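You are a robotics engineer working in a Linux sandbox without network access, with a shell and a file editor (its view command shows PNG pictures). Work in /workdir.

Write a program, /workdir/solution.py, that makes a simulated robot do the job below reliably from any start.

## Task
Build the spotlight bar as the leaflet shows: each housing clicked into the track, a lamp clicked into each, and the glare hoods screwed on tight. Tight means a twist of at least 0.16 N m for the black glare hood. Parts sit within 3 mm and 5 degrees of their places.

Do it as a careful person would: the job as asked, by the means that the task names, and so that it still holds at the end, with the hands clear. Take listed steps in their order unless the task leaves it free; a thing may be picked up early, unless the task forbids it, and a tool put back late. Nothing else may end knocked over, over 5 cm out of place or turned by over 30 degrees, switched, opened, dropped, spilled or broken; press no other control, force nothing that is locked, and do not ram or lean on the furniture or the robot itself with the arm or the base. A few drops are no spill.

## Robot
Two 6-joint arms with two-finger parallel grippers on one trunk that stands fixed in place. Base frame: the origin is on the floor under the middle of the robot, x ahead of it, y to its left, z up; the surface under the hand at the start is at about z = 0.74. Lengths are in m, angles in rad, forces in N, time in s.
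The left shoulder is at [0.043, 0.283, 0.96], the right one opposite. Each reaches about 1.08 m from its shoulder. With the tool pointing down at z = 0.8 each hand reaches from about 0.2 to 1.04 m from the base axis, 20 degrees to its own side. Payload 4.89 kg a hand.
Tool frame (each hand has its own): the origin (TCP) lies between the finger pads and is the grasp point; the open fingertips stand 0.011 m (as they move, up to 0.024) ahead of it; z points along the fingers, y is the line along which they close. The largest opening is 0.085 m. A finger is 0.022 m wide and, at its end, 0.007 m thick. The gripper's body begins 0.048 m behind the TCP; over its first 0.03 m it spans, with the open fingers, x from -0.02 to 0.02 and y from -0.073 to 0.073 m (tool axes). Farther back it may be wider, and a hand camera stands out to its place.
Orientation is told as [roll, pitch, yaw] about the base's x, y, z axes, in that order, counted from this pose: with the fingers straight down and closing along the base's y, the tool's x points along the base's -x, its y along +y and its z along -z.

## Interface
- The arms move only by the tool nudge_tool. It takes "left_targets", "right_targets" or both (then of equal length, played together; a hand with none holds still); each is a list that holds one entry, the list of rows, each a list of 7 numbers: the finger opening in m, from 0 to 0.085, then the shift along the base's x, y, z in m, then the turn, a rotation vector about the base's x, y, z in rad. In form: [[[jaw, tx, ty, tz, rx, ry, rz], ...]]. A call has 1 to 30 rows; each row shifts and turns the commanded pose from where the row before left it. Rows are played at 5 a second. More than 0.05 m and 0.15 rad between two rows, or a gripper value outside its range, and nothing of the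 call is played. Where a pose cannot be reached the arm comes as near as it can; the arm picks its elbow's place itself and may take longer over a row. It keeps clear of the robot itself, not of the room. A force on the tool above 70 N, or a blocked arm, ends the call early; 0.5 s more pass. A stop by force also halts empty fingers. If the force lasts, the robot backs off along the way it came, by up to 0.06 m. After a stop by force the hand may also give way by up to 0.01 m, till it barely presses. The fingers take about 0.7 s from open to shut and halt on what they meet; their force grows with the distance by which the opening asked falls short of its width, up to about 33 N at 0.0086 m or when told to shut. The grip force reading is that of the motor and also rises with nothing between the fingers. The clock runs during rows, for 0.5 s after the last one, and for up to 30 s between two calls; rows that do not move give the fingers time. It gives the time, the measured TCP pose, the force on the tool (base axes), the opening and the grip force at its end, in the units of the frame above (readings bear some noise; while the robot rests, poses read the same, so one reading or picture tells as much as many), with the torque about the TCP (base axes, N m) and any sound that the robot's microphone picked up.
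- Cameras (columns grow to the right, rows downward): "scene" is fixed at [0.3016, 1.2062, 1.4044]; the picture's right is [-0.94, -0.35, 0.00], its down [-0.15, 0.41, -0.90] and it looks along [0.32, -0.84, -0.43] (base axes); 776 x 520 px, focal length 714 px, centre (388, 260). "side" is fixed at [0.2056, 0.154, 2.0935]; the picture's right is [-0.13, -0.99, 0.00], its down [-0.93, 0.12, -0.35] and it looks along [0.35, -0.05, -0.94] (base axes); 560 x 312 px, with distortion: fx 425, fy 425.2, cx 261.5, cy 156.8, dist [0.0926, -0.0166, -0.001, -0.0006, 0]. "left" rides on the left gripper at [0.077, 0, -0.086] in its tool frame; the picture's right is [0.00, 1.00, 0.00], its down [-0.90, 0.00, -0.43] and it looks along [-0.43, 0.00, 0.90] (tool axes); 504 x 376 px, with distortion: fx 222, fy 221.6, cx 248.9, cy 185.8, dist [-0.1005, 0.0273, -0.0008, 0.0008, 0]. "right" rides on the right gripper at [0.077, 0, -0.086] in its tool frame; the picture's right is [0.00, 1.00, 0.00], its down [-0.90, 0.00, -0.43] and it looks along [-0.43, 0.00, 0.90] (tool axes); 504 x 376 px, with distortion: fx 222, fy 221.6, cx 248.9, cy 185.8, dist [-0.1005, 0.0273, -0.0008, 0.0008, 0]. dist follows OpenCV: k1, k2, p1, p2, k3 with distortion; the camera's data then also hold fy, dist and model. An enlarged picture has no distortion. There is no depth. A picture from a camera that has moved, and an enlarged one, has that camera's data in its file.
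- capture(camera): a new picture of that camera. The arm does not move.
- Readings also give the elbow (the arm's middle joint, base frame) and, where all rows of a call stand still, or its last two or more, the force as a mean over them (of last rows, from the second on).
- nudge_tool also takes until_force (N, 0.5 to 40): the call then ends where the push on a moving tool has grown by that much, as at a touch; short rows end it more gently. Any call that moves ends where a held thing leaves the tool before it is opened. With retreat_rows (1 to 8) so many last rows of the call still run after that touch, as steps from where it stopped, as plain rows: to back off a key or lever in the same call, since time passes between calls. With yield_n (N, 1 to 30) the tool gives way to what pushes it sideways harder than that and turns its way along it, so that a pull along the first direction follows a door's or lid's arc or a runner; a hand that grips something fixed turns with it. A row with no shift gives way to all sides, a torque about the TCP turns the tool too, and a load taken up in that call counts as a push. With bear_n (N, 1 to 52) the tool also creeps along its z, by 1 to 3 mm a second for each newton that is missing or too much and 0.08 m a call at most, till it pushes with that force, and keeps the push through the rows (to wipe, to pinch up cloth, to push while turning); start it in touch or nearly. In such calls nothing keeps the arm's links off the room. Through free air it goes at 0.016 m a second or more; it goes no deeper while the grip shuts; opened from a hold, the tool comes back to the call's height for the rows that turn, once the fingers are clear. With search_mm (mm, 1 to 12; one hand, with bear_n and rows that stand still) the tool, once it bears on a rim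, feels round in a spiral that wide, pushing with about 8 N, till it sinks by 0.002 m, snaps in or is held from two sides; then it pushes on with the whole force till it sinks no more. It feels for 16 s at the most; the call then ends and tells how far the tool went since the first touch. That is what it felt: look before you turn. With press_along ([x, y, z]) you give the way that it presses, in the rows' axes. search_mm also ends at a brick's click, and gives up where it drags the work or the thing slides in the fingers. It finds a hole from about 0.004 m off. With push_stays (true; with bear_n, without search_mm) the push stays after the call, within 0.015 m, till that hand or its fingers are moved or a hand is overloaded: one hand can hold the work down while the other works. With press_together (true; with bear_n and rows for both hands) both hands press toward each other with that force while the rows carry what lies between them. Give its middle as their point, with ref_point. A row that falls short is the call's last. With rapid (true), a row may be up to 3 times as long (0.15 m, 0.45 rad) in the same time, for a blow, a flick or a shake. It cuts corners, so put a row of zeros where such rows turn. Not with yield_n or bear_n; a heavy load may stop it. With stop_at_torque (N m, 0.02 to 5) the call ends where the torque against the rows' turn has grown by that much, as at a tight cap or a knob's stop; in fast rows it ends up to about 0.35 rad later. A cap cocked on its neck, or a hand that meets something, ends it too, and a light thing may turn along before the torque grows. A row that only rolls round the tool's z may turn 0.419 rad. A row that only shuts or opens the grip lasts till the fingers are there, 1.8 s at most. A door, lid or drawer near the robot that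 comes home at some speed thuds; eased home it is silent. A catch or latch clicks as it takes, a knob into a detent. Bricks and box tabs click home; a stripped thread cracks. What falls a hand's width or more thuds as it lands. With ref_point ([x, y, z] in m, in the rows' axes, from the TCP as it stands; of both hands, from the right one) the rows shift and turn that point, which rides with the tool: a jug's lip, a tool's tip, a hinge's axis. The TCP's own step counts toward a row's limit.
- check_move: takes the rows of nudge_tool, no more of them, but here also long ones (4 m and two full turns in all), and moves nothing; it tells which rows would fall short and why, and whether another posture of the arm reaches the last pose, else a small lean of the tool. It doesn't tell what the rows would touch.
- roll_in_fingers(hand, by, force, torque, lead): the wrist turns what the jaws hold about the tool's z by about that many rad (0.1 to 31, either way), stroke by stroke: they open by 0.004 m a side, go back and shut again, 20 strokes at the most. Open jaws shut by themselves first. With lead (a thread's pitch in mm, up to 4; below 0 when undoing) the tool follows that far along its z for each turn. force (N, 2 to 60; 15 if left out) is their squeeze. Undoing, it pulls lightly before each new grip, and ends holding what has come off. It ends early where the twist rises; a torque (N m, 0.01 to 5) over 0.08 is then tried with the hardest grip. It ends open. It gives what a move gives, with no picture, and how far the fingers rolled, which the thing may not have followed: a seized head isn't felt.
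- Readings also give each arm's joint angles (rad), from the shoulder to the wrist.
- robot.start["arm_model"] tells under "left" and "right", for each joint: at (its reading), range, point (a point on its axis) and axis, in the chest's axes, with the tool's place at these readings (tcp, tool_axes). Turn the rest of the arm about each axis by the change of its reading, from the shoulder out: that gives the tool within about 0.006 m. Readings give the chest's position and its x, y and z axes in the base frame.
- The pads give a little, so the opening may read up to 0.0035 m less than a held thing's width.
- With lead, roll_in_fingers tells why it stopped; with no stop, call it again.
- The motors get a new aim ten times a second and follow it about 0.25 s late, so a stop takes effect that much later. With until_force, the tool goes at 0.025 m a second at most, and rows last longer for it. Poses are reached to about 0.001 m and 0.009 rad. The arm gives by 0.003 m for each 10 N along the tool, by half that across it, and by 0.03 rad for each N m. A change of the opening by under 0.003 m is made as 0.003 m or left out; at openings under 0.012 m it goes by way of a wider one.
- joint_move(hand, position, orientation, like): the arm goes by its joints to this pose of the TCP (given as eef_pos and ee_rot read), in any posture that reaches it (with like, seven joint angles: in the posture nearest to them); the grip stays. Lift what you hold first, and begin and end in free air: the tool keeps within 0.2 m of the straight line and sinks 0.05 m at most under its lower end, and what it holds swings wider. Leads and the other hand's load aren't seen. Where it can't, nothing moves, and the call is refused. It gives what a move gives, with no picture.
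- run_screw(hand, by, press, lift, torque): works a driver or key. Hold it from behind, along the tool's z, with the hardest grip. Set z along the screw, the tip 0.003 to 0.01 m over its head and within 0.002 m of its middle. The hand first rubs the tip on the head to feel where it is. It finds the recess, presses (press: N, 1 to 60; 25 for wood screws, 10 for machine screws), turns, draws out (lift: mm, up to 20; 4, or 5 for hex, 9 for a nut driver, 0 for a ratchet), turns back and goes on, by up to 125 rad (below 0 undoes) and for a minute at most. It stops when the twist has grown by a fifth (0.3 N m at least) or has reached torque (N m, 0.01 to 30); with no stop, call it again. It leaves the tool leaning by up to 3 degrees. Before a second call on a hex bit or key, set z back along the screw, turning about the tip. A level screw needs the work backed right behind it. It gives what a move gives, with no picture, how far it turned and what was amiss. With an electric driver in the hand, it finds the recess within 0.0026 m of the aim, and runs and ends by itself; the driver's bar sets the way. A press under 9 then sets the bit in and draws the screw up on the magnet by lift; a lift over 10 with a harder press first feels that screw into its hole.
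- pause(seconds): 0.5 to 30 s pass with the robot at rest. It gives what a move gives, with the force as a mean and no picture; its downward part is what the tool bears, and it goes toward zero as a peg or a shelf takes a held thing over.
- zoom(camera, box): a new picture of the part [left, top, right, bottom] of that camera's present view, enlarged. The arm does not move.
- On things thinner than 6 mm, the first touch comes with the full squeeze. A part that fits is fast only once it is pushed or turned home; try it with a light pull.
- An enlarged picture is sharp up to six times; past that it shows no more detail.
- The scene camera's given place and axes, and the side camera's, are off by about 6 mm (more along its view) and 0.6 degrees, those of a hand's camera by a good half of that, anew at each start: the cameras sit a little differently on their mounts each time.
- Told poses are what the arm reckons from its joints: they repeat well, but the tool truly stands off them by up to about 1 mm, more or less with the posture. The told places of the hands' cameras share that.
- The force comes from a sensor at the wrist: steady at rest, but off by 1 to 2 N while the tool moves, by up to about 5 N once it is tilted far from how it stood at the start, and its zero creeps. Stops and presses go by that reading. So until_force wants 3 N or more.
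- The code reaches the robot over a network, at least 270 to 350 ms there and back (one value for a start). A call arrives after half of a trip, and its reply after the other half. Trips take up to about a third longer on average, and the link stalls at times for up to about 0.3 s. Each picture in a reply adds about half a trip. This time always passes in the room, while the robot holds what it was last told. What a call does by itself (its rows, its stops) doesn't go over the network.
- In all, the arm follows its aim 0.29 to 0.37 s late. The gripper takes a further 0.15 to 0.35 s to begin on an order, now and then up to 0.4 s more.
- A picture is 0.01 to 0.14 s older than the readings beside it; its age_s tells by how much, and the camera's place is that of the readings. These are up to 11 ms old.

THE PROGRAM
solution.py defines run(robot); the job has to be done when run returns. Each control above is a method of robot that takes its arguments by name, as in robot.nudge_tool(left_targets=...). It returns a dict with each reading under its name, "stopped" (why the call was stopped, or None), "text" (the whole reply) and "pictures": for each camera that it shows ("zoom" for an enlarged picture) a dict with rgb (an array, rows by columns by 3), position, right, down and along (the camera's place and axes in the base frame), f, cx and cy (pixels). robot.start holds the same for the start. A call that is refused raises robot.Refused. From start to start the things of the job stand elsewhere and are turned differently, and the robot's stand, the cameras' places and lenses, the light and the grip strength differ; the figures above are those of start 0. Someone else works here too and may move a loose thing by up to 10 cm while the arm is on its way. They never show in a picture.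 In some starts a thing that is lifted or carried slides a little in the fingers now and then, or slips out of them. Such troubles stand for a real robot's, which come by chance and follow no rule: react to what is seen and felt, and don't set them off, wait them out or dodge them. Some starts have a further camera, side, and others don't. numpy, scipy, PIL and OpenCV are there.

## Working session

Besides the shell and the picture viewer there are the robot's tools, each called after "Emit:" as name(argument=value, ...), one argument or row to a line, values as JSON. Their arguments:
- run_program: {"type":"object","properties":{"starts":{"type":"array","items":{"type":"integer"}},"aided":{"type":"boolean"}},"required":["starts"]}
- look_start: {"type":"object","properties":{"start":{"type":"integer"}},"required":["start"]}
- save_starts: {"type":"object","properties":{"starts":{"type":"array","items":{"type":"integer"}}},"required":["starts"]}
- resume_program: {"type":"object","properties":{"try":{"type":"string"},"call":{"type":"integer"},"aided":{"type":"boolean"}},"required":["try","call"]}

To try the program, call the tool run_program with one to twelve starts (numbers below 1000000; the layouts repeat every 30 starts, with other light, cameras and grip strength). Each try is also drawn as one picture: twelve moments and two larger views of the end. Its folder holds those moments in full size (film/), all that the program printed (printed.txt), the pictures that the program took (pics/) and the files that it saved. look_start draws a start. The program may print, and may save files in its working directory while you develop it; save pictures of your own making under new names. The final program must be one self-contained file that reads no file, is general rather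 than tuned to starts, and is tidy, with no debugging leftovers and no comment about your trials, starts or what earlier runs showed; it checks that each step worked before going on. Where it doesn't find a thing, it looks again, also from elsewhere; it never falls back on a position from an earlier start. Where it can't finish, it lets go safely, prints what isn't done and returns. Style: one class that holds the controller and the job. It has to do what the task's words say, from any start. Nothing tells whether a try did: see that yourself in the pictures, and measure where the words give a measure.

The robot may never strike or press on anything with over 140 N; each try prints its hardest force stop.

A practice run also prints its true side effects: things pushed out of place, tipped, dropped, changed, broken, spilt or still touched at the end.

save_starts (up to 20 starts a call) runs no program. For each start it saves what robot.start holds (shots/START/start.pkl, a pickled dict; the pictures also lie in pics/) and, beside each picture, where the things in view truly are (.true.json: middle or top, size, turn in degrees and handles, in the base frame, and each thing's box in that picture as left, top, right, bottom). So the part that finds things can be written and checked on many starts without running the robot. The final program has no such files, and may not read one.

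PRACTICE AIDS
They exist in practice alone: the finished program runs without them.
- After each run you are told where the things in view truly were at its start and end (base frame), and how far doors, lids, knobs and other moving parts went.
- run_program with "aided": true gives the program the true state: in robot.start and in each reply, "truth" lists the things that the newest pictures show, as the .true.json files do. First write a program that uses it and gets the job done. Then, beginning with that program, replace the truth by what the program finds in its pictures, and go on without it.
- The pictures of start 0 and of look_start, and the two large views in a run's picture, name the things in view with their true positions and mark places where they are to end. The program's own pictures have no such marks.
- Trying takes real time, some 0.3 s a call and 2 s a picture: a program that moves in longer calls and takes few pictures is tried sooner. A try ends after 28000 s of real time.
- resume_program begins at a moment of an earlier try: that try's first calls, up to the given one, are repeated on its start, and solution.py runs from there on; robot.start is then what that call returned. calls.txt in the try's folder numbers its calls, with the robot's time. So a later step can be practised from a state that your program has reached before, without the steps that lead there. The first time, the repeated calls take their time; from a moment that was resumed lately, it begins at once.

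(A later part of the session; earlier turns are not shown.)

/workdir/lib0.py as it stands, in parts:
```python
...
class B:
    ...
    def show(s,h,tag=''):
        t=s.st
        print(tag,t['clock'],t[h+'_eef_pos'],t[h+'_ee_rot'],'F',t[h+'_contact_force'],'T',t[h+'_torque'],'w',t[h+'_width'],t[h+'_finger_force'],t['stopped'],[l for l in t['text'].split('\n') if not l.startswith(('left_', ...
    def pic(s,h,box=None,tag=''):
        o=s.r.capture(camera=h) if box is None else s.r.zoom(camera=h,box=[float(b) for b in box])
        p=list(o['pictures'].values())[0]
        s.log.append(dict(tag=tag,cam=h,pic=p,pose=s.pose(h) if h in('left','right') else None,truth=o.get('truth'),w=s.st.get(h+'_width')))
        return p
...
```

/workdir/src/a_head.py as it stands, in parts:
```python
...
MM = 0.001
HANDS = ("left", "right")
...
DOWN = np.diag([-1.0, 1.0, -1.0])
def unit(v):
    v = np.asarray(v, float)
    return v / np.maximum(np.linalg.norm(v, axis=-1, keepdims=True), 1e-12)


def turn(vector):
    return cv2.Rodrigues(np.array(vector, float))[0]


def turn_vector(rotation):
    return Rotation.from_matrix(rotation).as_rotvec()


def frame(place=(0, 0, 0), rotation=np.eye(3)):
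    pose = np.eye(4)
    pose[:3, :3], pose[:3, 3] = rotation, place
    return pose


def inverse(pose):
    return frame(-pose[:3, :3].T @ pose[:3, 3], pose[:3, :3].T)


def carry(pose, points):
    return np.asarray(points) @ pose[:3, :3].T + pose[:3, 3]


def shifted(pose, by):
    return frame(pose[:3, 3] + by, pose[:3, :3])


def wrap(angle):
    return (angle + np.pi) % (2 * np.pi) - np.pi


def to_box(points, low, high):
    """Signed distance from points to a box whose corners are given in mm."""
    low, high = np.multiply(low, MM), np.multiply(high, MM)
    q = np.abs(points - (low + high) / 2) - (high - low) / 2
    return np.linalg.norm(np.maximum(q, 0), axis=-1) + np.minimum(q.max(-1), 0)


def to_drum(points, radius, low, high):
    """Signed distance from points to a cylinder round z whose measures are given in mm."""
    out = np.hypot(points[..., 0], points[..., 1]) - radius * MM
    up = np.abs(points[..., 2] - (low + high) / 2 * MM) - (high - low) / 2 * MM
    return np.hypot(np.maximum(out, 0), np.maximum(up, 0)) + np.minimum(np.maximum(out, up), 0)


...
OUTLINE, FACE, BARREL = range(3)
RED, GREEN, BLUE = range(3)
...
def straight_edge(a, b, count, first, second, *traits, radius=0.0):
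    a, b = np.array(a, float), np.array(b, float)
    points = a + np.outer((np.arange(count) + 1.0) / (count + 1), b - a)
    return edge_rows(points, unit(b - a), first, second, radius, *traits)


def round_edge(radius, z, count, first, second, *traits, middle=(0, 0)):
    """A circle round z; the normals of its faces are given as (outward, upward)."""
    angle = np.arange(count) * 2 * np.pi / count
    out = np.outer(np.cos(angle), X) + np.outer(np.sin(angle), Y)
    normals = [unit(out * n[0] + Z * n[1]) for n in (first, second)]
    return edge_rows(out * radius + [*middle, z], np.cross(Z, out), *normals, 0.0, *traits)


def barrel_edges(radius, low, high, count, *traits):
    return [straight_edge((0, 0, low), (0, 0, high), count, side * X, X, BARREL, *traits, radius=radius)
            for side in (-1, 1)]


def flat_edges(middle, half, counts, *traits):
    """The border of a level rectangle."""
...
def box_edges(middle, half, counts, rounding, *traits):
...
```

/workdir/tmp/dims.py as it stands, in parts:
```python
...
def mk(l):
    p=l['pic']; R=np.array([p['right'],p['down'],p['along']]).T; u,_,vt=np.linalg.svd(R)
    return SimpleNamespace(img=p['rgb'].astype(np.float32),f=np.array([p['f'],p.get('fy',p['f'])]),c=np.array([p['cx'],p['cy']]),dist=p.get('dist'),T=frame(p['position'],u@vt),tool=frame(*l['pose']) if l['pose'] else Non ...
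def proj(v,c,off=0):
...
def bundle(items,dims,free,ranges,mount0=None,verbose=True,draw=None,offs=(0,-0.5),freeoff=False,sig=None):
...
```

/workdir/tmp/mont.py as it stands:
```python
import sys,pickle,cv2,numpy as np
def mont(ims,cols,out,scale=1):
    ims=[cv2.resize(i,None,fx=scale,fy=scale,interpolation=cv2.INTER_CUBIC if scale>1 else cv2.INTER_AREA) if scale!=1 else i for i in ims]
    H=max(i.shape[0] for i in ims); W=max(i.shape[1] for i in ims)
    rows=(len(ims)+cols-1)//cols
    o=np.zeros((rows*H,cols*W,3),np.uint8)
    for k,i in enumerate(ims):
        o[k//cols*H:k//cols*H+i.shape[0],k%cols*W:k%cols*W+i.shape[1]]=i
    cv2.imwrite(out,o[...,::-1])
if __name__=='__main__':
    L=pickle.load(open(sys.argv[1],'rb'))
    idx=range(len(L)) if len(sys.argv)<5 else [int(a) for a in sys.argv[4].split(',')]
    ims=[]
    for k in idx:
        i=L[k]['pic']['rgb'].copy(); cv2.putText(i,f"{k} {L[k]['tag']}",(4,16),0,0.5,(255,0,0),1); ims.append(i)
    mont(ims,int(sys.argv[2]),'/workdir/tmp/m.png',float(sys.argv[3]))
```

View /workdir/tmp/m.png

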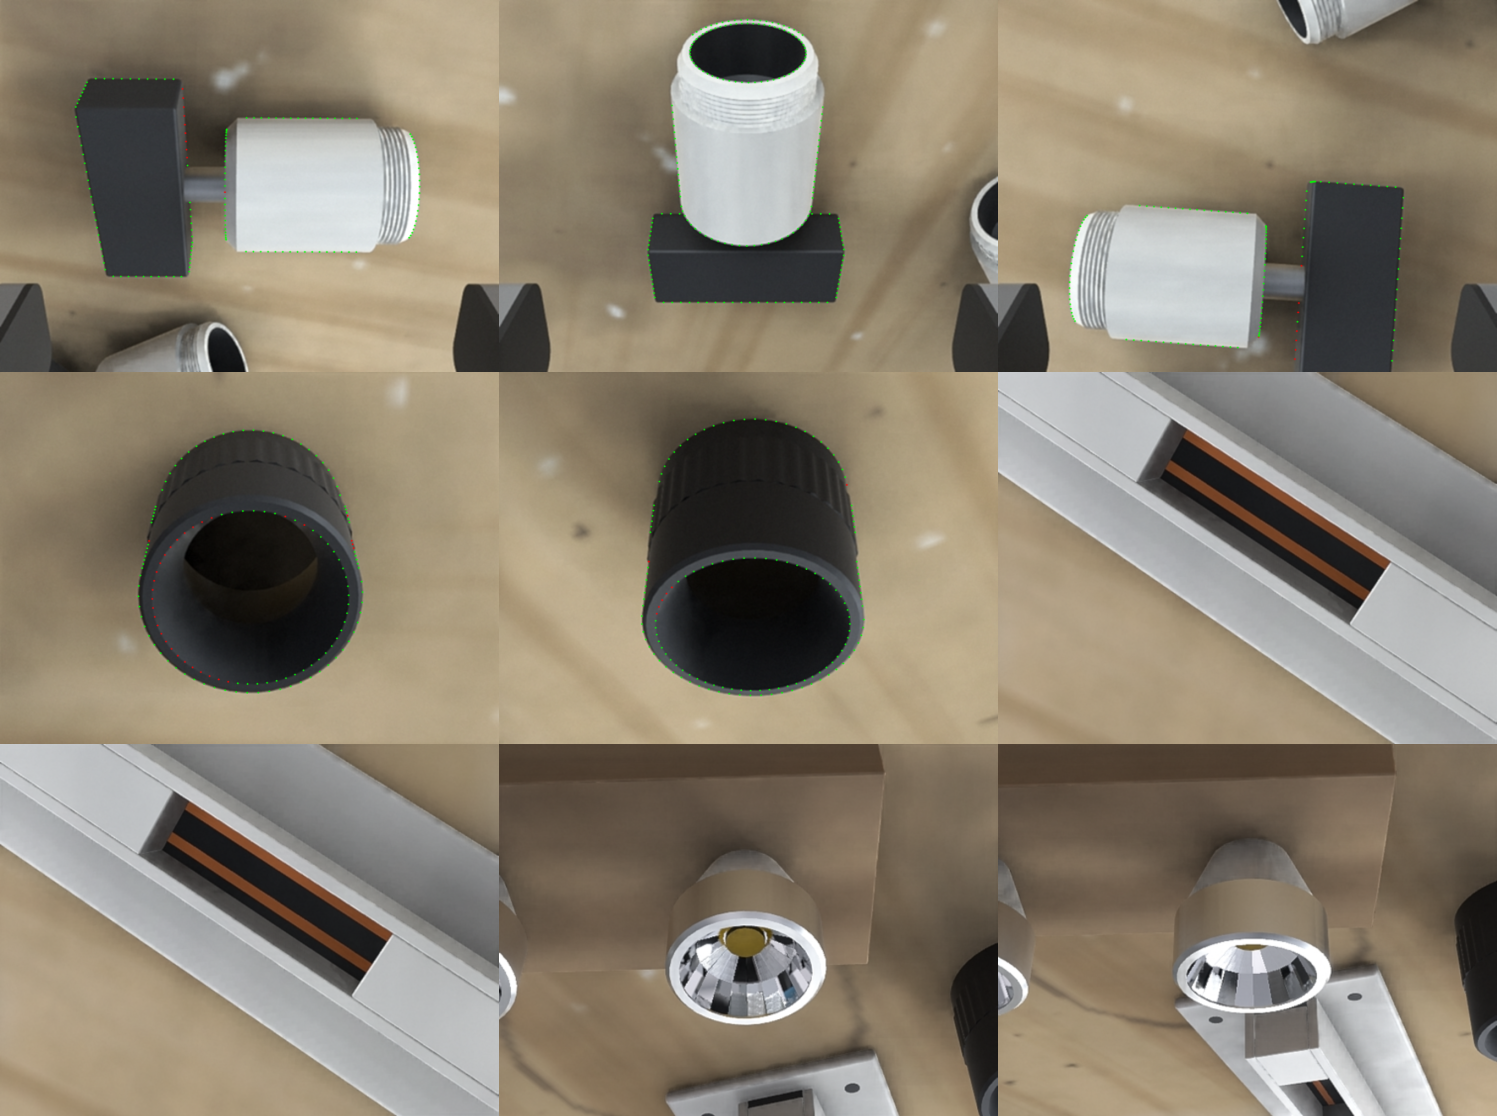

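```bash
cd /workdir
cat > tmp/d4.py <<'E'
import sys; sys.path.insert(0,'/workdir/tmp')
from dims import *
L=pickle.load(open('/workdir/runs/007_start0/log.pkl','rb')); Ms=pickle.load(open('/workdir/tmp/Ms.pkl','rb'))
L4=pickle.load(open('/workdir/runs/004_start0/log.pkl','rb'))
V=[mk(l) for l in (L4[14],L4[16],L[43],L[44])]
def lamp_edges(d):
    e=[round_edge(d['R'],d['z1'],48,(0,1),(1,0),FACE,1,BLUE)]
    e.append(round_edge(d['ri'],46.5,48,(0,1),(-1,0),FACE,1,BLUE))
    e.append(round_edge(d['rl'],d['zl'],24,(0,1),(1,0),FACE,-1,BLUE))
    return np.vstack(e)
ls=lambda p:np.maximum(to_drum(p,17,33,46),-to_drum(p,14.5,34,60))
Dl=dict(R=17.5,z1=45.5,ri=14.6,rl=4.8,zl=36)
H=frame([.665,-.2205,.7575])
M,ps,d=bundle([(lamp_edges,ls,H,[.002,.002,.0005]+[1e-5]*3,V)],Dl,[],[3,2,1],mount0=Ms['right'],offs=(-.5,-.5),sig=1e-6)
bundle([(lamp_edges,ls,ps[0],[.0004]*3+[1e-5]*3,[v]) for v in V],Dl,list(Dl),[1,0.7,0.5],mount0=M,offs=(-.5,-.5),sig=1e-6,draw='/workdir/tmp/a.png')
def leaf_edges(d):
    a=np.array([0,0,d['z0']]); b=np.array([d['x1'],0,d['z1']]); up=unit(b-a); n=np.cross(up,Y); w=Y*d['w']
    return np.vstack([straight_edge(a-w,a+w,30,n,-up,FACE,1,BLUE),straight_edge(b-w,b+w,30,n,up,FACE,1,GREEN)]+[straight_edge(a+s*w,b+s*w,30,n,s*Y,FACE,1,BLUE) for s in(-1,1)])
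V=[mk(L[k]) for k in(27,28,0,2,4,6,16)]
bundle([(leaf_edges,lambda p:np.ones(p.shape[:-1]),frame([.893,.161,.7388],turn([0,0,.02])),[.01,.01,1e-5,1e-5,1e-5,.02],V)],dict(z0=4,x1=135,z1=265,w=210),['z0','x1','z1','w'],[20,14,10,6,4,2],mount0=Ms['left'],offs=(-.5,-.5),sig=1e-6,draw='/workdir/tmp/b.png')
mont([cv2.imread('/workdir/tmp/a.png')[...,::-1][k*677:k*677+677,j*907:j*907+907] for k,j in((0,0),(0,1),(1,0),(1,1))]+[cv2.imread('/workdir/tmp/b.png')[...,::-1][k*677:k*677+677,j*907:j*907+907] for k,j in((0,1),(1,1))],3,'/workdir/tmp/m.png',0.5)
E
python3 tmp/d4.py 2>&1 | grep -v mount
```

```text
pose [ 0.6639 -0.2204  0.758 ] [-0.  0.  0.]
{}
median res [0.9, 0.94, 0.65, 0.85]
pose [ 0.6639 -0.2204  0.758 ] [-0.  0.  0.]
pose [ 0.6637 -0.2205  0.758 ] [-0.  0.  0.]
pose [ 0.664  -0.2204  0.758 ] [-0.  0.  0.]
pose [ 0.6637 -0.2203  0.7581] [-0. -0.  0.]
{'R': (17.45, 0.02), 'z1': (45.5, 0.03), 'ri': (14.36, 0.02), 'rl': (4.83, 0.02), 'zl': (36.05, 0.05)}
median res [0.11, 0.27, 0.23, 0.36]
pose [0.8885 0.1607 0.7388] [0.   0.   2.66]
{'z0': (5.58, 0.3), 'x1': (147.5, 0.71), 'z1': (269.44, 0.32), 'w': (208.8, 0.21)}
median res [0.38, 0.52, 0.65, 0.36, 0.2, 0.44, 0.2]
```

View /workdir/tmp/m.png

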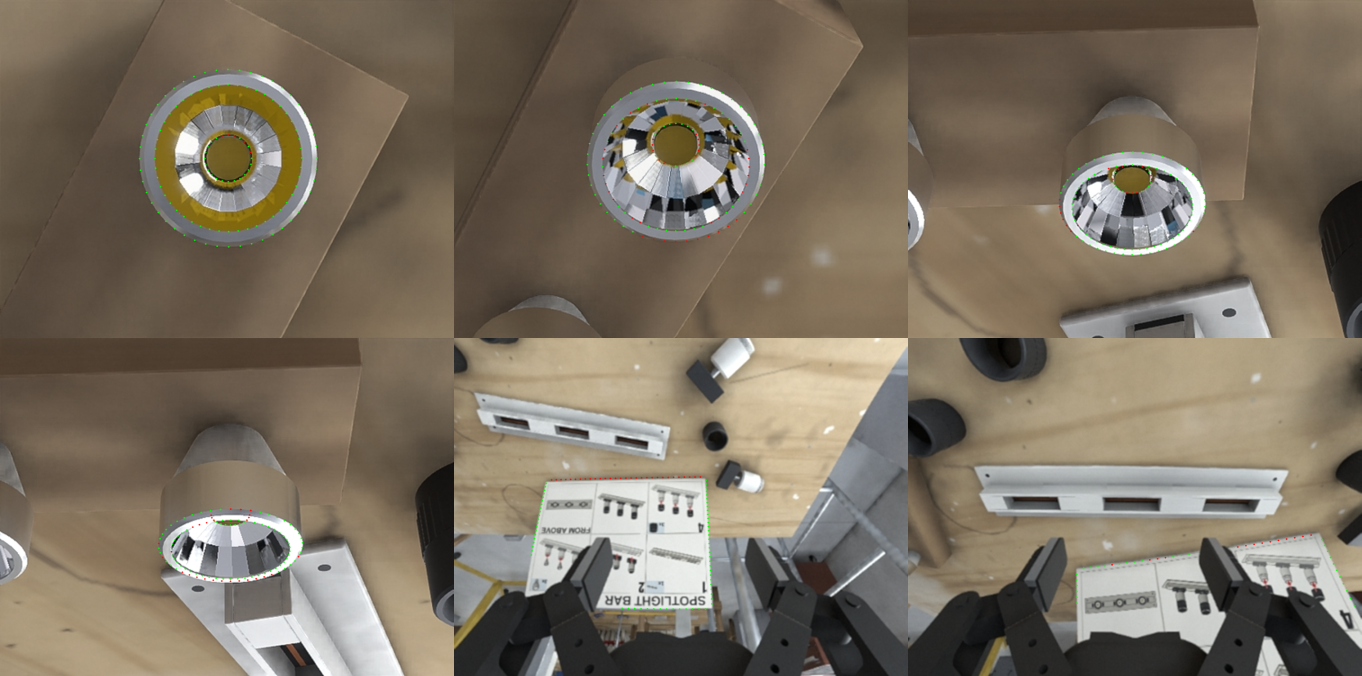

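```bash
cd /workdir; cat > src/b_parts.py <<'E'


# The parts, in mm. Each has its origin in the middle of its underside and its z upward as built.
SEAT_PITCH = 125
SLOT_FLOOR = 8
RAIL_TOP = 26


def track_edges():
    edges = box_edges(np.array([0, 0, 2.0]), (200, 40, 2), (50, 10, 0), 0.3, 1, BLUE)
    for x in (-SEAT_PITCH, 0, SEAT_PITCH):
        edges += flat_edges(np.array([x, 0, RAIL_TOP]), (35.5, 10.35), (16, 6), -1, GREEN)
        for y in (-5.5, 5.5):
            edges += flat_edges(np.array([x, y, SLOT_FLOOR + 0.2]), (35.5, 1.65), (8, 0), 1, RED)
    for middle in itertools.product((-186, 186), (-28, 28)):
        edges.append(round_edge(2.2, 4, 8, (0, 1), (1, 0), FACE, -1, GREEN, middle=middle))
    return edges


def track_distance(points):
    pitch = SEAT_PITCH * MM
    in_seat = points - X * pitch * np.clip(np.round(points[..., :1] / pitch), -1, 1)
    rail = np.maximum(to_box(points, (-190, -14.5, 0), (190, 14.5, RAIL_TOP)),
                      -to_box(in_seat, (-35.5, -10.4, SLOT_FLOOR), (35.5, 10.4, 99)))
    return np.minimum(rail, to_box(points, (-200, -40, 0), (200, 40, 4)))


def housing_edges():
    return (box_edges(np.array([0, 0, 15.0]), (34.95, 10, 15), (20, 8, 10), 1.3, -1, GREEN)
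            + barrel_edges(22.55, 48, 90, 16, 1, BLUE)
            + [round_edge(22.55, 47.5, 40, (1, 0), (1, -1), OUTLINE, 1, BLUE),
               round_edge(18.7, 43.9, 40, (1, -1), (0, -1), OUTLINE, 1, BLUE),
               round_edge(18.55, 104, 40, (1, 1), (0, 1), OUTLINE, 1, BLUE),
               round_edge(16.25, 104, 48, (0, 1), (1, 0), FACE, -1, GREEN)])


def housing_distance(points):
    return np.minimum.reduce([to_box(points, (-35, -10, 0), (35, 10, 30)), to_drum(points, 6, 30, 44),
                              to_drum(points, 22.5, 47.5, 92), to_drum(points, 19, 44, 103.5)])


def lamp_edges():
    return [round_edge(17.45, 45.5, 48, (0, 1), (1, 0), FACE, 1, BLUE),
            round_edge(14.4, 46.5, 32, (0, 1), (1, 0), FACE, -1, BLUE),
            round_edge(4.85, 36, 16, (0, 1), (1, 0), FACE, -1, BLUE)]


def lamp_distance(points):
    body = np.minimum.reduce([to_drum(points, 17.3, 32, 46), to_drum(points, 12, 20, 32), to_drum(points, 8, 0, 20)])
    return np.maximum(body, -to_drum(points, 14.4, 35, 60))


def hood_edges():
    return (barrel_edges(24, 26, 44, 8, -1, GREEN) + barrel_edges(24.5, 6, 20, 6, -1, GREEN)
            + [round_edge(24, 44, 56, (1, 0), (0, 1), OUTLINE, -1, GREEN),
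               round_edge(24, 0, 56, (1, 0), (0, -1), OUTLINE, -1, GREEN)])


def hood_distance(points):
    return np.maximum(to_drum(points, 24, 0, 44.5), -to_drum(points, 20.5, -9, 60))


LEAN = frame((0, 0, 5 * MM), turn(Y * np.pi / 6))


def leaflet_edges():
    foot, top = carry(LEAN, [(0, 0, 0), (0, 0, 0.3)]) / MM
    face, _, up = LEAN[:3, :3].T * [[-1], [1], [1]]
    half = 210 * Y
    return ([straight_edge(foot - half, foot + half, 30, face, -up, FACE, 1, BLUE),
             straight_edge(top - half, top + half, 30, face, up, FACE, 1, GREEN)]
            + [straight_edge(foot + s * half, top + s * half, 30, face, s * Y, FACE, 1, BLUE) for s in (-1, 1)])


def leaflet_distance(points):
    return to_box(carry(inverse(LEAN), points), (0, -210, 0), (130, 210, 300))


def block_distance(points):
    return to_box(points, (-100, -30, 0), (100, 30, 34))


def part(edges, distance, length, radius=0, grip=0):
    return SimpleNamespace(edges=np.vstack(edges) if edges else None, distance=distance, length=length * MM,
                           radius=radius * MM, grip=grip * MM, middle=Z * length * MM / 2)


PARTS = {
    "track": part(track_edges(), track_distance, RAIL_TOP),
    "housing": part(housing_edges(), housing_distance, 104, radius=22.5, grip=70),
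    "lamp": part(lamp_edges(), lamp_distance, 46.5, radius=17.5, grip=39),
    "hood": part(hood_edges(), hood_distance, 45, radius=24.2, grip=25),
    "leaflet": part(leaflet_edges(), leaflet_distance, 265),
    "block": part(None, block_distance, 34),
}

# The gripper, in the tool's frame.
WIDE = 0.085
CAMERA_PLACE = np.array([0.077, 0.0, -0.086])
CAMERA_AXIS = unit([-0.43, 0.0, 0.903])


def fingertip(opening):
    """How far the fingertips stand ahead of the TCP at this opening."""
    return np.sqrt(0.057 ** 2 - (opening / 2 - 0.006) ** 2) - 0.0327


def gripper_distance(points, opening):
    points = np.stack([points[..., 0], np.abs(points[..., 1]), points[..., 2]], -1)
    half, tip = opening / 2 / MM, fingertip(opening) / MM
    return np.minimum.reduce([to_box(points, (-12, half - 1, tip - 42), (12, half + 15, tip + 1)),
                              to_box(points, (-21, half - 4, tip - 56), (21, half + 35, tip - 35)),
                              to_box(points, (-22, half - 18, -100), (22, 80, tip - 50)),
                              to_box(points, (-24, -45, -200), (24, 45, -45))])


def gripper_balls(opening):
    """Balls (x, y, z, radius) that cover the gripper and its camera."""
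    half, tip = opening / 2 / MM, fingertip(opening) / MM
    finger = [(x, half + y, tip + z, r) for x in (-1, 0, 1) for x, y, z, r in (
        (7.5 * x, 3.5, -3.5, 3.5), (5 * x, 7, -11, 6.5), (5 * x, 7, -20, 6.5), (5 * x, 7, -30, 6.5),
        (11 * x, 7, -46, 10), (8 * x, 23, -47, 10))]
    finger += [(0, (half + 80) / 2, tip - 68, 15), (0, 58, -86, 15), (0, 22, -68, 24)]
    body = [(0, 0, -70, 24), (0, 0, -115, 41), (-42, 0, -100, 24), (55, 0, -115, 12), (84, 0, -98, 22)]
    return np.array(finger + [(x, -y, z, r) for x, y, z, r in finger] + body) * MM
E
cat > src/c_motion.py <<'E'


TABLE = 0.74
PARKED = {"left": frame((0.40, 0.56, 1.08), DOWN), "right": frame((0.40, -0.56, 1.08), DOWN)}
TURNING = [0, 1, 3, 4, 5, 6]


class SpotlightBar:
    """The controller and the job."""

    def __init__(self, robot):
        self.robot = robot
        self.now = dict(robot.start)
        self.arms = {hand: self.read_arm(robot.start["arm_model"][hand]) for hand in HANDS}
        self.jaw = dict.fromkeys(HANDS, WIDE)
        self.mount = {hand: np.eye(4) for hand in HANDS}
        self.table = dict.fromkeys(HANDS, TABLE)
        self.held = dict.fromkeys(HANDS)
        self.things = []
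        self.sounds = ""

    # ------------------------------------------------------------------ the arms

    def read_arm(self, model):
        chest = frame(self.now["chest position"], np.transpose(self.now["chest axes"]))
        at, limits, points, axes = (np.array(model[key])[TURNING] for key in ("at", "range", "point", "axis"))
        tool = frame(model["tcp"], Rotation.from_matrix(np.transpose(model["tool_axes"])).as_matrix())
        return SimpleNamespace(at=at, limits=limits, points=carry(chest, points),
                               axes=unit(axes) @ chest[:3, :3].T, tool=chest @ tool)

    def tool(self, hand):
        rotation = Rotation.from_euler("xyz", self.now[hand + "_ee_rot"]).as_matrix() @ DOWN
        return frame(self.now[hand + "_eef_pos"], rotation)

    def joints(self, hand):
        return np.array(self.now[hand + "_joint angles"])[TURNING]

    def force(self, hand):
        return np.array(self.now[hand + "_contact_force"])

    def width(self, hand):
        return self.now[hand + "_width"]

    def chain(self, hand, joints):
        """The joints' places and axes and the tool's pose at these angles."""
        arm, rotation, shift = self.arms[hand], np.eye(3), np.zeros(3)
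        points, axes = np.empty((6, 3)), np.empty((6, 3))
        for i, angle in enumerate(joints - arm.at):
            points[i], axes[i] = rotation @ arm.points[i] + shift, rotation @ arm.axes[i]
            rotation = rotation @ turn(arm.axes[i] * angle)
            shift = points[i] - rotation @ arm.points[i]
        return points, axes, frame(shift, rotation) @ arm.tool

    def solve(self, hand, goal, near=None, spare=0.1):
        """Joint angles for a pose of the tool (going on from `near`), or None if it is out of reach."""
        arm = self.arms[hand]
        joints = np.array(arm.at if near is None else near)
        for _ in range(30):
            points, axes, tool = self.chain(hand, joints)
            lean = np.cross(tool[:3, 2], goal[:3, 2])
            across = turn(lean) @ tool[:3, 0]
            roll = np.arctan2(np.cross(across, goal[:3, 0]) @ goal[:3, 2], across @ goal[:3, 0])
            error = np.concatenate([goal[:3, 3] - tool[:3, 3], 0.3 * lean])
            if np.abs(error).max() < 3e-4 and abs(roll) < 3e-3:
                break
            jacobian = np.hstack([np.cross(axes, tool[:3, 3] - points), 0.3 * axes]).T
            step = np.linalg.solve(jacobian.T @ jacobian + 2e-4 * np.eye(6), jacobian.T @ error)
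            joints += step * min(1, 0.5 / max(np.abs(step).max(), 1e-9))
            joints[5] += roll * np.sign(axes[5] @ tool[:3, 2])
            if joints[2] < 0.05:
                return None
        else:
            return None
        if near is None:
            joints[5] = wrap(joints[5])
        inside = (joints > arm.limits[:, 0] + spare).all() and (joints < arm.limits[:, 1] - spare).all()
        return joints if inside and joints[2] > 3.5 * spare and abs(np.cos(joints[4])) < 0.93 else None

    def arm_balls(self, hand, joints):
        points, axes, tool = self.chain(hand, joints)
        place, ahead = tool[:3, 3], tool[:3, 2]
        wrist = place - 0.242 * ahead
        links = ((points[2], points[3], 6, 0.05), (points[3], points[4], 3, 0.055),
                 (points[4] + 0.2 * (points[4] - wrist), wrist, 3, 0.055),
                 (wrist - 0.02 * ahead, place - 0.15 * ahead, 4, 0.047))
        return np.vstack([np.c_[np.linspace(a, b, count), np.full(count, radius)] for a, b, count, radius in links])

    def balls(self, hand, pose, joints, opening):
        gripper = gripper_balls(opening)
        return np.vstack([np.c_[carry(pose, gripper[:, :3]), gripper[:, 3]], self.arm_balls(hand, joints)])

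    def gap(self, balls, ignore=()):
        """The least distance from these balls to the things on the table."""
        return min([1.0] + [(PARTS[thing.kind].distance(carry(inverse(thing.pose), balls[:, :3])) - balls[:, 3]).min()
                            for thing in self.things if not any(thing is other for other in ignore)])

    def clearance(self, hand, pose, joints, opening, ignore=()):
        """How far the arm keeps from the things; the fingers alone may come close to the table."""
        balls = self.balls(hand, pose, joints, opening)
        above = balls[:, 2] - balls[:, 3] - self.table[hand]
        return min(self.gap(balls, ignore), (above + np.where(balls[:, 3] < 0.008, 0.02, -0.005)).min())

    def gap_between_arms(self, hand, pose, joints):
        other = self.other(hand)
        mine = self.balls(hand, pose, joints, WIDE)
        its = self.balls(other, self.tool(other), self.joints(other), WIDE)
        return (np.linalg.norm(mine[:, None, :3] - its[:, :3], axis=2) - mine[:, 3:] - its[:, 3]).min()

    @staticmethod
    def other(hand):
        return HANDS[1 - HANDS.index(hand)]

    # ------------------------------------------------------------------ moving

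    def note(self, reply):
        self.now.update({key: value for key, value in reply.items() if key != "pictures"})
        self.sounds += " ".join(line for line in reply["text"].splitlines() if "sound" in line or "heard" in line)
        return reply

    def play(self, hand, steps, **options):
        """Plays steps (shift and turn vector) in one call; tells whether it ran without a stop."""
        rows = [[float(self.jaw[hand]), *map(float, step)] for step in steps]
        return not self.note(self.robot.nudge_tool(**{hand + "_targets": [rows]}, **options))["stopped"]

    def rest(self, hand, rows=3, **options):
        return self.play(hand, np.zeros((rows, 6)), **options)

    def set_jaw(self, hand, opening):
        self.jaw[hand] = opening
        self.rest(hand, 1)

    def is_at(self, hand, goal, within=0.005):
        off = inverse(goal) @ self.tool(hand)
        return np.linalg.norm(off[:3, 3]) < within and np.linalg.norm(turn_vector(off[:3, :3])) < 8 * within

    def follow(self, hand, poses, **options):
        """Moves the tool through poses a row apart; tells whether it got to the last one."""
        for first in range(0, len(poses), 30):
            stretch = [self.tool(hand)] + list(poses[first:first + 30])
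            steps = [[*(b[:3, 3] - a[:3, 3]), *turn_vector(b[:3, :3] @ a[:3, :3].T)]
                     for a, b in zip(stretch, stretch[1:])]
            if not self.play(hand, steps, **options) or not self.is_at(hand, stretch[-1], 0.008):
                return False
        return True

    @staticmethod
    def line(start, goal, stride=0.035, roll=0.0):
        """Poses from start to goal; the roll about the tool's z is the one nearest to `roll`."""
        lean = np.cross(start[:3, 2], goal[:3, 2])
        lean = unit(lean) * np.arctan2(np.linalg.norm(lean), start[:3, 2] @ goal[:3, 2])
        rest = (turn(lean) @ start[:3, :3]).T @ goal[:3, :3]
        roll += wrap(np.arctan2(rest[1, 0], rest[0, 0]) - roll)
        way = goal[:3, 3] - start[:3, 3]
        count = int(max(np.linalg.norm(way) / stride, np.hypot(np.linalg.norm(lean), roll) / 0.125)) + 1
        return [frame(start[:3, 3] + way * t, turn(lean * t) @ start[:3, :3] @ turn(Z * roll * t))
                for t in np.arange(1, count + 1) / count]

    def slide(self, hand, goal, stride=0.02, **options):
        return self.follow(hand, self.line(self.tool(hand), goal, stride), **options)

    def rise(self, hand, by, stride=0.02):
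        return self.slide(hand, shifted(self.tool(hand), Z * by), stride)

    def load_balls(self, hand, pose):
        """Balls that cover what the hand holds."""
        load = self.held[hand]
        shape = PARTS[load.kind]
        radius = 0.038 if load.kind == "housing" else shape.radius + 0.004
        places = carry(pose @ load.in_hand, np.outer([0.2, 0.5, 0.8], Z * shape.length))
        return np.c_[places, np.full(3, radius)]

    def room(self, hand, pose, joints):
        """How much room the arm and its load have at a pose on their way."""
        room = min(self.clearance(hand, pose, joints, self.width(hand)), self.gap_between_arms(hand, pose, joints) - 0.03)
        return min(room, self.gap(self.load_balls(hand, pose))) if self.held[hand] else room

    def route(self, hand, stops):
        """The poses of a way through these stops if it is clear and within reach, else None."""
        pose, joints, poses = self.tool(hand), self.joints(hand), []
        ends = [self.solve(hand, stop, spare=0.04) for stop in stops]
        if any(end is None for end in ends):
            return None
        needed = min(0.025, self.room(hand, pose, joints), self.room(hand, stops[-1], ends[-1])) - 0.002
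        for stop, end in zip(stops, ends):
            points, axes, tool = self.chain(hand, joints)
            roll = (end[5] - joints[5]) * axes[5] @ tool[:3, 2] - (end[0] - joints[0]) * axes[0, 2]
            for pose in self.line(pose, stop, roll=roll):
                joints = self.solve(hand, pose, joints, spare=0.02)
                if joints is None or self.room(hand, pose, joints) < needed:
                    return None
                poses.append(pose)
        return poses

    def travel(self, hand, goal):
        """Goes to a pose by a way that keeps clear of everything known; tells whether it got there."""
        if self.is_at(hand, goal, 0.002):
            return True
        start = self.tool(hand)
        ways = [[]] if np.linalg.norm(goal[:3, 3] - start[:3, 3]) < 0.05 else []
        for height in self.table[hand] + np.array([0.22, 0.16, 0.3]):
            up = [shifted(pose, Z * (height - pose[2, 3])) if pose[2, 3] < height - 0.01 else None
                  for pose in (start, goal)]
            inward = [frame((0.55, 0.7 * pose[1, 3] + 0.3 * PARKED[hand][1, 3], height + 0.03), pose[:3, :3])
                      for pose in (start, goal)]
            upright = frame(inward[0][:3, 3], DOWN)
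            for between in ([], inward[:1], inward[1:], inward, [upright]):
                ways.append([stop for stop in (up[0], *between, up[1]) if stop is not None])
        for way in ways:
            poses = self.route(hand, way + [goal])
            if poses:
                return self.follow(hand, poses)
        return False

    def make_way(self, hand):
        """Takes the other hand out of this one's way."""
        other = self.other(hand)
        return self.travel(other, PARKED[other])
E
cat > src/d_vision.py <<'E'

    # ------------------------------------------------------------------ pictures

    def view(self, hand, reply):
        picture = next(iter(reply["pictures"].values()))
        axes = Rotation.from_matrix(np.transpose([picture["right"], picture["down"], picture["along"]]))
        return SimpleNamespace(
            hand=hand, image=picture["rgb"].astype(np.float32), told=frame(picture["position"], axes.as_matrix()),
            focal=np.array([picture["f"], picture.get("fy", picture["f"])]),
            centre=np.array([picture["cx"], picture["cy"]]) - 0.5, lens=picture.get("dist"),
            tool=self.tool(hand), opening=self.width(hand))

    def camera(self, view):
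        return view.told @ self.mount[view.hand]

    @staticmethod
    def pixels(view, points):
        """Where points given in the camera's frame show in its picture."""
        flat = points[..., :2] / np.maximum(points[..., 2:], 1e-3)
        if view.lens is not None:
            k1, k2, p1, p2, k3 = view.lens
            x, y = np.moveaxis(np.clip(flat, -3, 3), -1, 0)
            r = x * x + y * y
            gain = 1 + r * (k1 + r * (k2 + r * k3))
            flat = np.stack([x * gain + 2 * p1 * x * y + p2 * (r + 2 * x * x),
                             y * gain + p1 * (r + 2 * y * y) + 2 * p2 * x * y], -1)
        return flat * view.focal + view.centre

    def in_picture(self, view, points, border=4):
        shown = self.pixels(view, points)
        inside = (shown > border).all(-1) & (shown < np.array(view.image.shape[1::-1]) - 1 - border).all(-1)
        return inside & (np.linalg.norm(points[..., :2], axis=-1) < 1.7 * points[..., 2])

    def look(self, hand, places=None, margin=0.03):
        """A picture from the hand's camera: the whole view, or the part round these places enlarged."""
        if places is None:
            return self.view(hand, self.note(self.robot.capture(camera=hand)))
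        lens = self.robot.start["pictures"][hand]
        size = np.array(lens["rgb"].shape[1::-1], float)
        whole = SimpleNamespace(focal=lens["f"], centre=np.array([lens["cx"], lens["cy"]]), lens=lens.get("dist"))
        side = np.cross(CAMERA_AXIS, Y)
        camera = self.tool(hand) @ frame(CAMERA_PLACE, np.transpose([Y, side, CAMERA_AXIS]))
        seen = carry(inverse(camera), np.reshape(places, (-1, 3)))
        shown, spare = self.pixels(whole, seen), margin * lens["f"] / np.maximum(seen[:, 2:], 0.05)
        low, high = (shown - spare).min(0), (shown + spare).max(0)
        half = size / 2 * np.clip(((high - low) / size).max(), 1 / 6, 0.85)
        middle = np.clip((low + high) / 2, half, size - half)
        box = [int(round(v)) for v in (*(middle - half), *(middle + half))]
        return self.view(hand, self.note(self.robot.zoom(camera=hand, box=box)))

    # ------------------------------------------------------------------ fitting a part's edges to pictures

    @staticmethod
    def outline(edges, eye):
        """Where a part's edges lie as seen from `eye`, the way out across them, and which of them show."""
        points, tangents, first, second = (edges[:, i:i + 3] for i in (0, 3, 6, 9))
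        radius, mode = edges[:, 12:13], edges[:, 13]
        sight = eye - points
        facing = [(normal * unit(sight)).sum(1) for normal in (first, second)]
        sight = sight - tangents * (sight * tangents).sum(1, keepdims=True)
        out = np.cross(tangents, unit(sight))
        modes = [mode == OUTLINE, mode == FACE]
        out *= np.sign(np.select(modes, [(out * (first + second)).sum(1), (out * second).sum(1)], first[:, 0]))[:, None]
        shows = np.select(modes, [facing[0] * facing[1] < 0, facing[0] > 0.15], True)
        near = np.minimum(radius / np.maximum(np.linalg.norm(sight, axis=1, keepdims=True), 1e-6), 1)
        return points + radius * (out * np.sqrt(1 - near ** 2) + unit(sight) * near), out, shows

    def unhidden(self, view, points, things):
        """Which of these points neither the gripper nor the things hide from the camera."""
        sight = self.camera(view)[:3, 3] - points
        near_camera = points[:, None] + sight[:, None] - unit(sight)[:, None] * np.arange(0.05, 0.15, 0.004)[:, None]
        ahead = np.arange(0.05, 0.15, 0.004) < np.linalg.norm(sight, axis=1, keepdims=True)
        free = ~((gripper_distance(carry(inverse(view.tool), near_camera), view.opening) < 0) & ahead).any(1)
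        ray = points[:, None] + unit(sight)[:, None] * np.geomspace(0.002, 0.14, 32)[:, None]
        for index, thing in enumerate(things):
            depth = PARTS[thing.kind].distance(carry(inverse(thing.pose), ray[free])).min(1, initial=1)
            free[free] = depth > (0.001 if index else -0.0005)
        return free

    @staticmethod
    def find_edges(view, places, normals, tones, colours, reach):
        """The offsets along the normals to the likeliest edges of the right tone, and their steepness."""
        offsets = np.arange(-np.ceil(reach) - 2, np.ceil(reach) + 2.1, 0.5)
        rows, profile = np.arange(len(places)), 0
        for along in (-1.2, 0, 1.2):
            start = places + along * normals[:, ::-1] * [1, -1]
            grid = (start[:, None] + offsets[:, None] * normals[:, None]).astype(np.float32)
            strip = cv2.remap(view.image, grid[..., 0], grid[..., 1], cv2.INTER_CUBIC, borderMode=cv2.BORDER_REPLICATE)
            profile = profile + strip[rows, :, colours.astype(int)] / 3
        slope = -2 * tones[:, None] * ndimage.gaussian_filter1d(profile, 1.6, order=1, axis=1)
        inner = slope[:, 1:-1]
        peaks = np.where((inner >= slope[:, :-2]) & (inner > slope[:, 2:]), np.maximum(inner, 0), 0)
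        best = (np.sqrt(peaks) * np.exp(-0.85 * (offsets[1:-1] / reach) ** 2)).argmax(1)
        a, b, c = (slope[rows, best + k] for k in range(3))
        return offsets[best + 1] + np.clip(0.25 * (a - c) / np.minimum(a - 2 * b + c, -1e-6), -0.5, 0.5), peaks[rows, best]

    def match(self, thing, view, reach, hiding):
        """Measures, for each edge sample that shows, how far the picture's edge lies from the model's."""
        edges, camera = PARTS[thing.kind].edges, self.camera(view)
        points, out, shows = self.outline(edges, carry(inverse(thing.pose), camera[:3, 3]))
        points, to_camera = carry(thing.pose, points), inverse(camera)
        shows &= self.in_picture(view, carry(to_camera, points))
        shows[shows] = self.unhidden(view, points[shows], [thing, *hiding])
        if shows.sum() < 6:
            return None
        points, edges, out = points[shows], edges[shows], out[shows]
        places = self.pixels(view, carry(to_camera, points))
        flow = np.stack([self.pixels(view, carry(to_camera, points + 1e-5 * axis)) - places for axis in np.eye(3)], 2) / 1e-5
        tangents, outward = (np.einsum("nij,nj->ni", flow, v @ thing.pose[:3, :3].T) for v in (edges[:, 3:6], out))
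        normals = unit(tangents[:, ::-1] * [1, -1])
        normals *= np.sign((normals * outward).sum(1, keepdims=True))
        gradient = np.einsum("ni,nij->nj", normals, flow)
        scale = np.median(np.linalg.norm(gradient, axis=1))
        reach = max(2.0, reach * scale)
        offsets, steepness = self.find_edges(view, places, normals, edges[:, 14], edges[:, 15], reach)
        return SimpleNamespace(view=view, points=points, places=places, gradient=gradient, offsets=offsets,
                               steepness=steepness, noise=max(np.hypot(0.3, 0.00012 * scale), reach / 6),
                               good=(steepness > 2.5) & (np.abs(offsets) < np.hypot(0.8, 0.0004 * scale)))

    def fit(self, thing, views, slack, reaches=(6, 4, 2.5, 1.5, 1, 0.7), hiding=(), calibrate=False):
        """Moves a thing's pose so that its edges meet those in the views; returns the share that do.

        `slack` is how far it may be off sideways and in height (m), in tilt and in yaw (rad), or else a
        6 x 6 matrix whose columns are its likely shifts and turns. `reaches` (mm) are the distances over
        which edges are sought, round by round. With `calibrate` the camera's mount is fitted too."""
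        if np.ndim(slack) == 1:
            slack = np.diag(np.array(slack)[[0, 0, 1, 2, 2, 3]])
        hand, shape = views[0].hand, PARTS[thing.kind]
        start, mount = thing.pose, self.mount[hand]
        middle = carry(start, shape.middle)
        mount_slack = np.repeat([0.003, 0.005], 3) * calibrate
        view_slack = np.repeat([0.0003, 0.001], 3) * (len(views) > 1)
        total = np.zeros(12 + 6 * len(views))
        for reach in (*reaches, None):
            matches = [self.match(thing, view, (reach or reaches[-1]) * MM, hiding) for view in views]
            seen = [(i, match) for i, match in enumerate(matches) if match]
            if not seen:
                return 0.0
            if reach is None:
                return np.concatenate([match.good for _, match in seen]).mean()
            blocks = []
            for i, match in seen:
                camera = self.camera(match.view)
                gradient, local = match.gradient @ camera[:3, :3], carry(inverse(camera), match.points)
                by_camera = -np.hstack([gradient, np.cross(local, gradient)])
                block = np.zeros((len(local), len(total)))
                block[:, :6] = np.hstack([match.gradient, np.cross(match.points - middle, match.gradient)]) @ slack
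                block[:, 6:12], block[:, 12 + 6 * i:18 + 6 * i] = by_camera * mount_slack, by_camera * view_slack
                blocks.append(np.c_[block / match.noise, match.offsets / match.noise,
                                    np.clip((match.steepness - 1.5) / 6, 0, 1)])
            table = np.vstack(blocks)
            jacobian, offsets, trust = table[:, :-2], table[:, -2], table[:, -1]
            total[12:] = 0
            step = np.zeros_like(total)
            for bound in (4, 3, 2, 1.5, 1.5, 1.5):
                weighted = jacobian.T * (0.3 * trust / (1 + ((offsets - jacobian @ step) / bound) ** 2))
                step = np.linalg.solve(weighted @ jacobian + np.eye(len(total)), weighted @ offsets - total)
            total += step
            shift, spin = np.split(slack @ total[:6], 2)
            thing.pose = frame(middle + shift - turn(spin) @ middle, turn(spin)) @ start
            if calibrate:
                shift, spin = np.split(mount_slack * total[6:12], 2)
                self.mount[hand] = mount @ frame(shift, turn(spin))
E
cat > tmp/t1.py <<'E'
import pickle,time,sys
src=''.join(open('/workdir/src/'+f).read() for f in('a_head.py','b_parts.py','c_motion.py','d_vision.py')); exec(src)
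L=pickle.load(open('/workdir/runs/007_start0/log.pkl','rb'))
S=SpotlightBar(SimpleNamespace(start=pickle.load(open('/workdir/shots/0/start.pkl','rb'))))
def mk(l):
    v=S.view(l['cam'],{'pictures':{'a':l['pic']}}); v.tool=frame(*l['pose']); v.opening=l['w']; return v
for cam in HANDS:
    vs=[mk(l) for l in L if l['tag']=='track' and l['cam']==cam]
    for name,sel in(('all',vs),('wide',vs[::2]),('zoom',vs[1::2]),('few',[vs[k] for k in(0,2,8,10)] if cam=='left' else [vs[k] for k in(0,2,6,10)])):
        S.mount[cam]=np.eye(4); t=SimpleNamespace(kind='track',pose=frame([.756,.08,.74],turn([0,0,np.radians(79)]))); t0=time.time()
        sc=S.fit(t,sel,(.01,.003,.002,.03),calibrate=True); M=S.mount[cam]
        print(cam,name,round(sc,2),np.round(M[:3,3]*1e3,1),np.round(turn_vector(M[:3,:3])*1e3,1),np.round(t.pose[:3,3],4),np.round(Rotation.from_matrix(t.pose[:3,:3]).as_euler('xyz',degrees=True),2),round(time.time()-t0,1))
t0=time.time()
for l in L[::6]:
    q=S.solve(l['cam'],frame(*l['pose'])); print(None if q is None else np.round(q,2))
print(time.time()-t0)
E
python3 tmp/t1.py
```

```text
left all 0.89 [-1.9  0.1 -3.7] [ 2.5  7.3 -2.4] [0.7552 0.0785 0.7387] [5.000e-02 7.000e-02 7.862e+01] 1.5
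left wide 0.89 [-1.7  0.1 -3.8] [ 2.7  6.6 -2.9] [0.7553 0.0785 0.7389] [ 0.15  0.08 78.64] 0.8
left zoom 0.89 [-2.  -0.1 -3.6] [ 2.1  7.5 -1.4] [0.7552 0.0785 0.7386] [-1.000e-02  6.000e-02  7.857e+01] 0.5
left few 0.91 [-1.9 -0.2 -3.9] [ 1.2  6.5 -2.3] [0.7554 0.0783 0.7389] [1.000e-01 2.000e-02 7.861e+01] 0.3
right all 0.9 [ 0.3 -0.4  0.7] [-6.3 -0.1  7.5] [0.7555 0.0805 0.7382] [-0.1  -0.08 78.56] 0.9
right wide 0.9 [ 0.2 -0.4  0.7] [-6.1  0.7  5.9] [0.7554 0.0805 0.7383] [ 0.08 -0.08 78.66] 0.5
right zoom 0.92 [ 0.4 -0.2  0.6] [-6.  -0.2  6.2] [0.7555 0.0805 0.7382] [-1.800e-01 -5.000e-02  7.864e+01] 0.3
right few 0.88 [-0.1 -0.9  0.4] [-8.4  2.2  1.9] [0.7555 0.0806 0.7385] [ 0.1  -0.   78.89] 0.3
None
[ 0.05  0.84  1.04  1.6   1.12 -0.25]
[ 0.39  0.83  1.03  1.8   1.86 -1.36]
[-0.25  0.39  1.84  1.79  1.57 -0.01]
[0.39 0.8  1.15 1.54 1.41 0.35]
[0.46 1.02 0.64 1.58 1.51 0.65]
None
None
[ 0.06  0.15  1.97  2.24  0.45 -1.44]
0.018904924392700195
```

```bash
cd /workdir
cat > tmp/load.py <<'E'
import glob
SRC=''.join(open(f).read() for f in sorted(glob.glob('/workdir/src/*.py')))
open('/tmp/sol_cat.py','w').write(SRC)
exec(compile(SRC,'/tmp/sol_cat.py','exec'))
E
cat > mk.sh <<'E'
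#!/bin/sh
# mk.sh [tail-file]: build solution.py from src (plus an optional development tail)
cd /workdir; cat src/*.py $1 > solution.py; python3 -m py_compile solution.py
E
chmod +x mk.sh
cat > tmp/tail_survey.py <<'E'


def run(robot):
    import pickle
    S=SpotlightBar(robot); views=[]
    for hand,side in zip(HANDS,(1,-1)):
        print(S.make_way(hand),end=' ')
        for x,y in ((0.5,0.4),(0.5,0.13),(0.78,0.13),(0.78,0.4)):
            print(S.travel(hand,frame((x,side*y,1.08),DOWN)),end=' ')
            v=S.look(hand); v.image=v.image.astype(np.uint8); views.append(v)
    pickle.dump((views,robot.start.get('truth')),open('survey.pkl','wb'))
E
./mk.sh tmp/tail_survey.py
```

```text
(no output)
```

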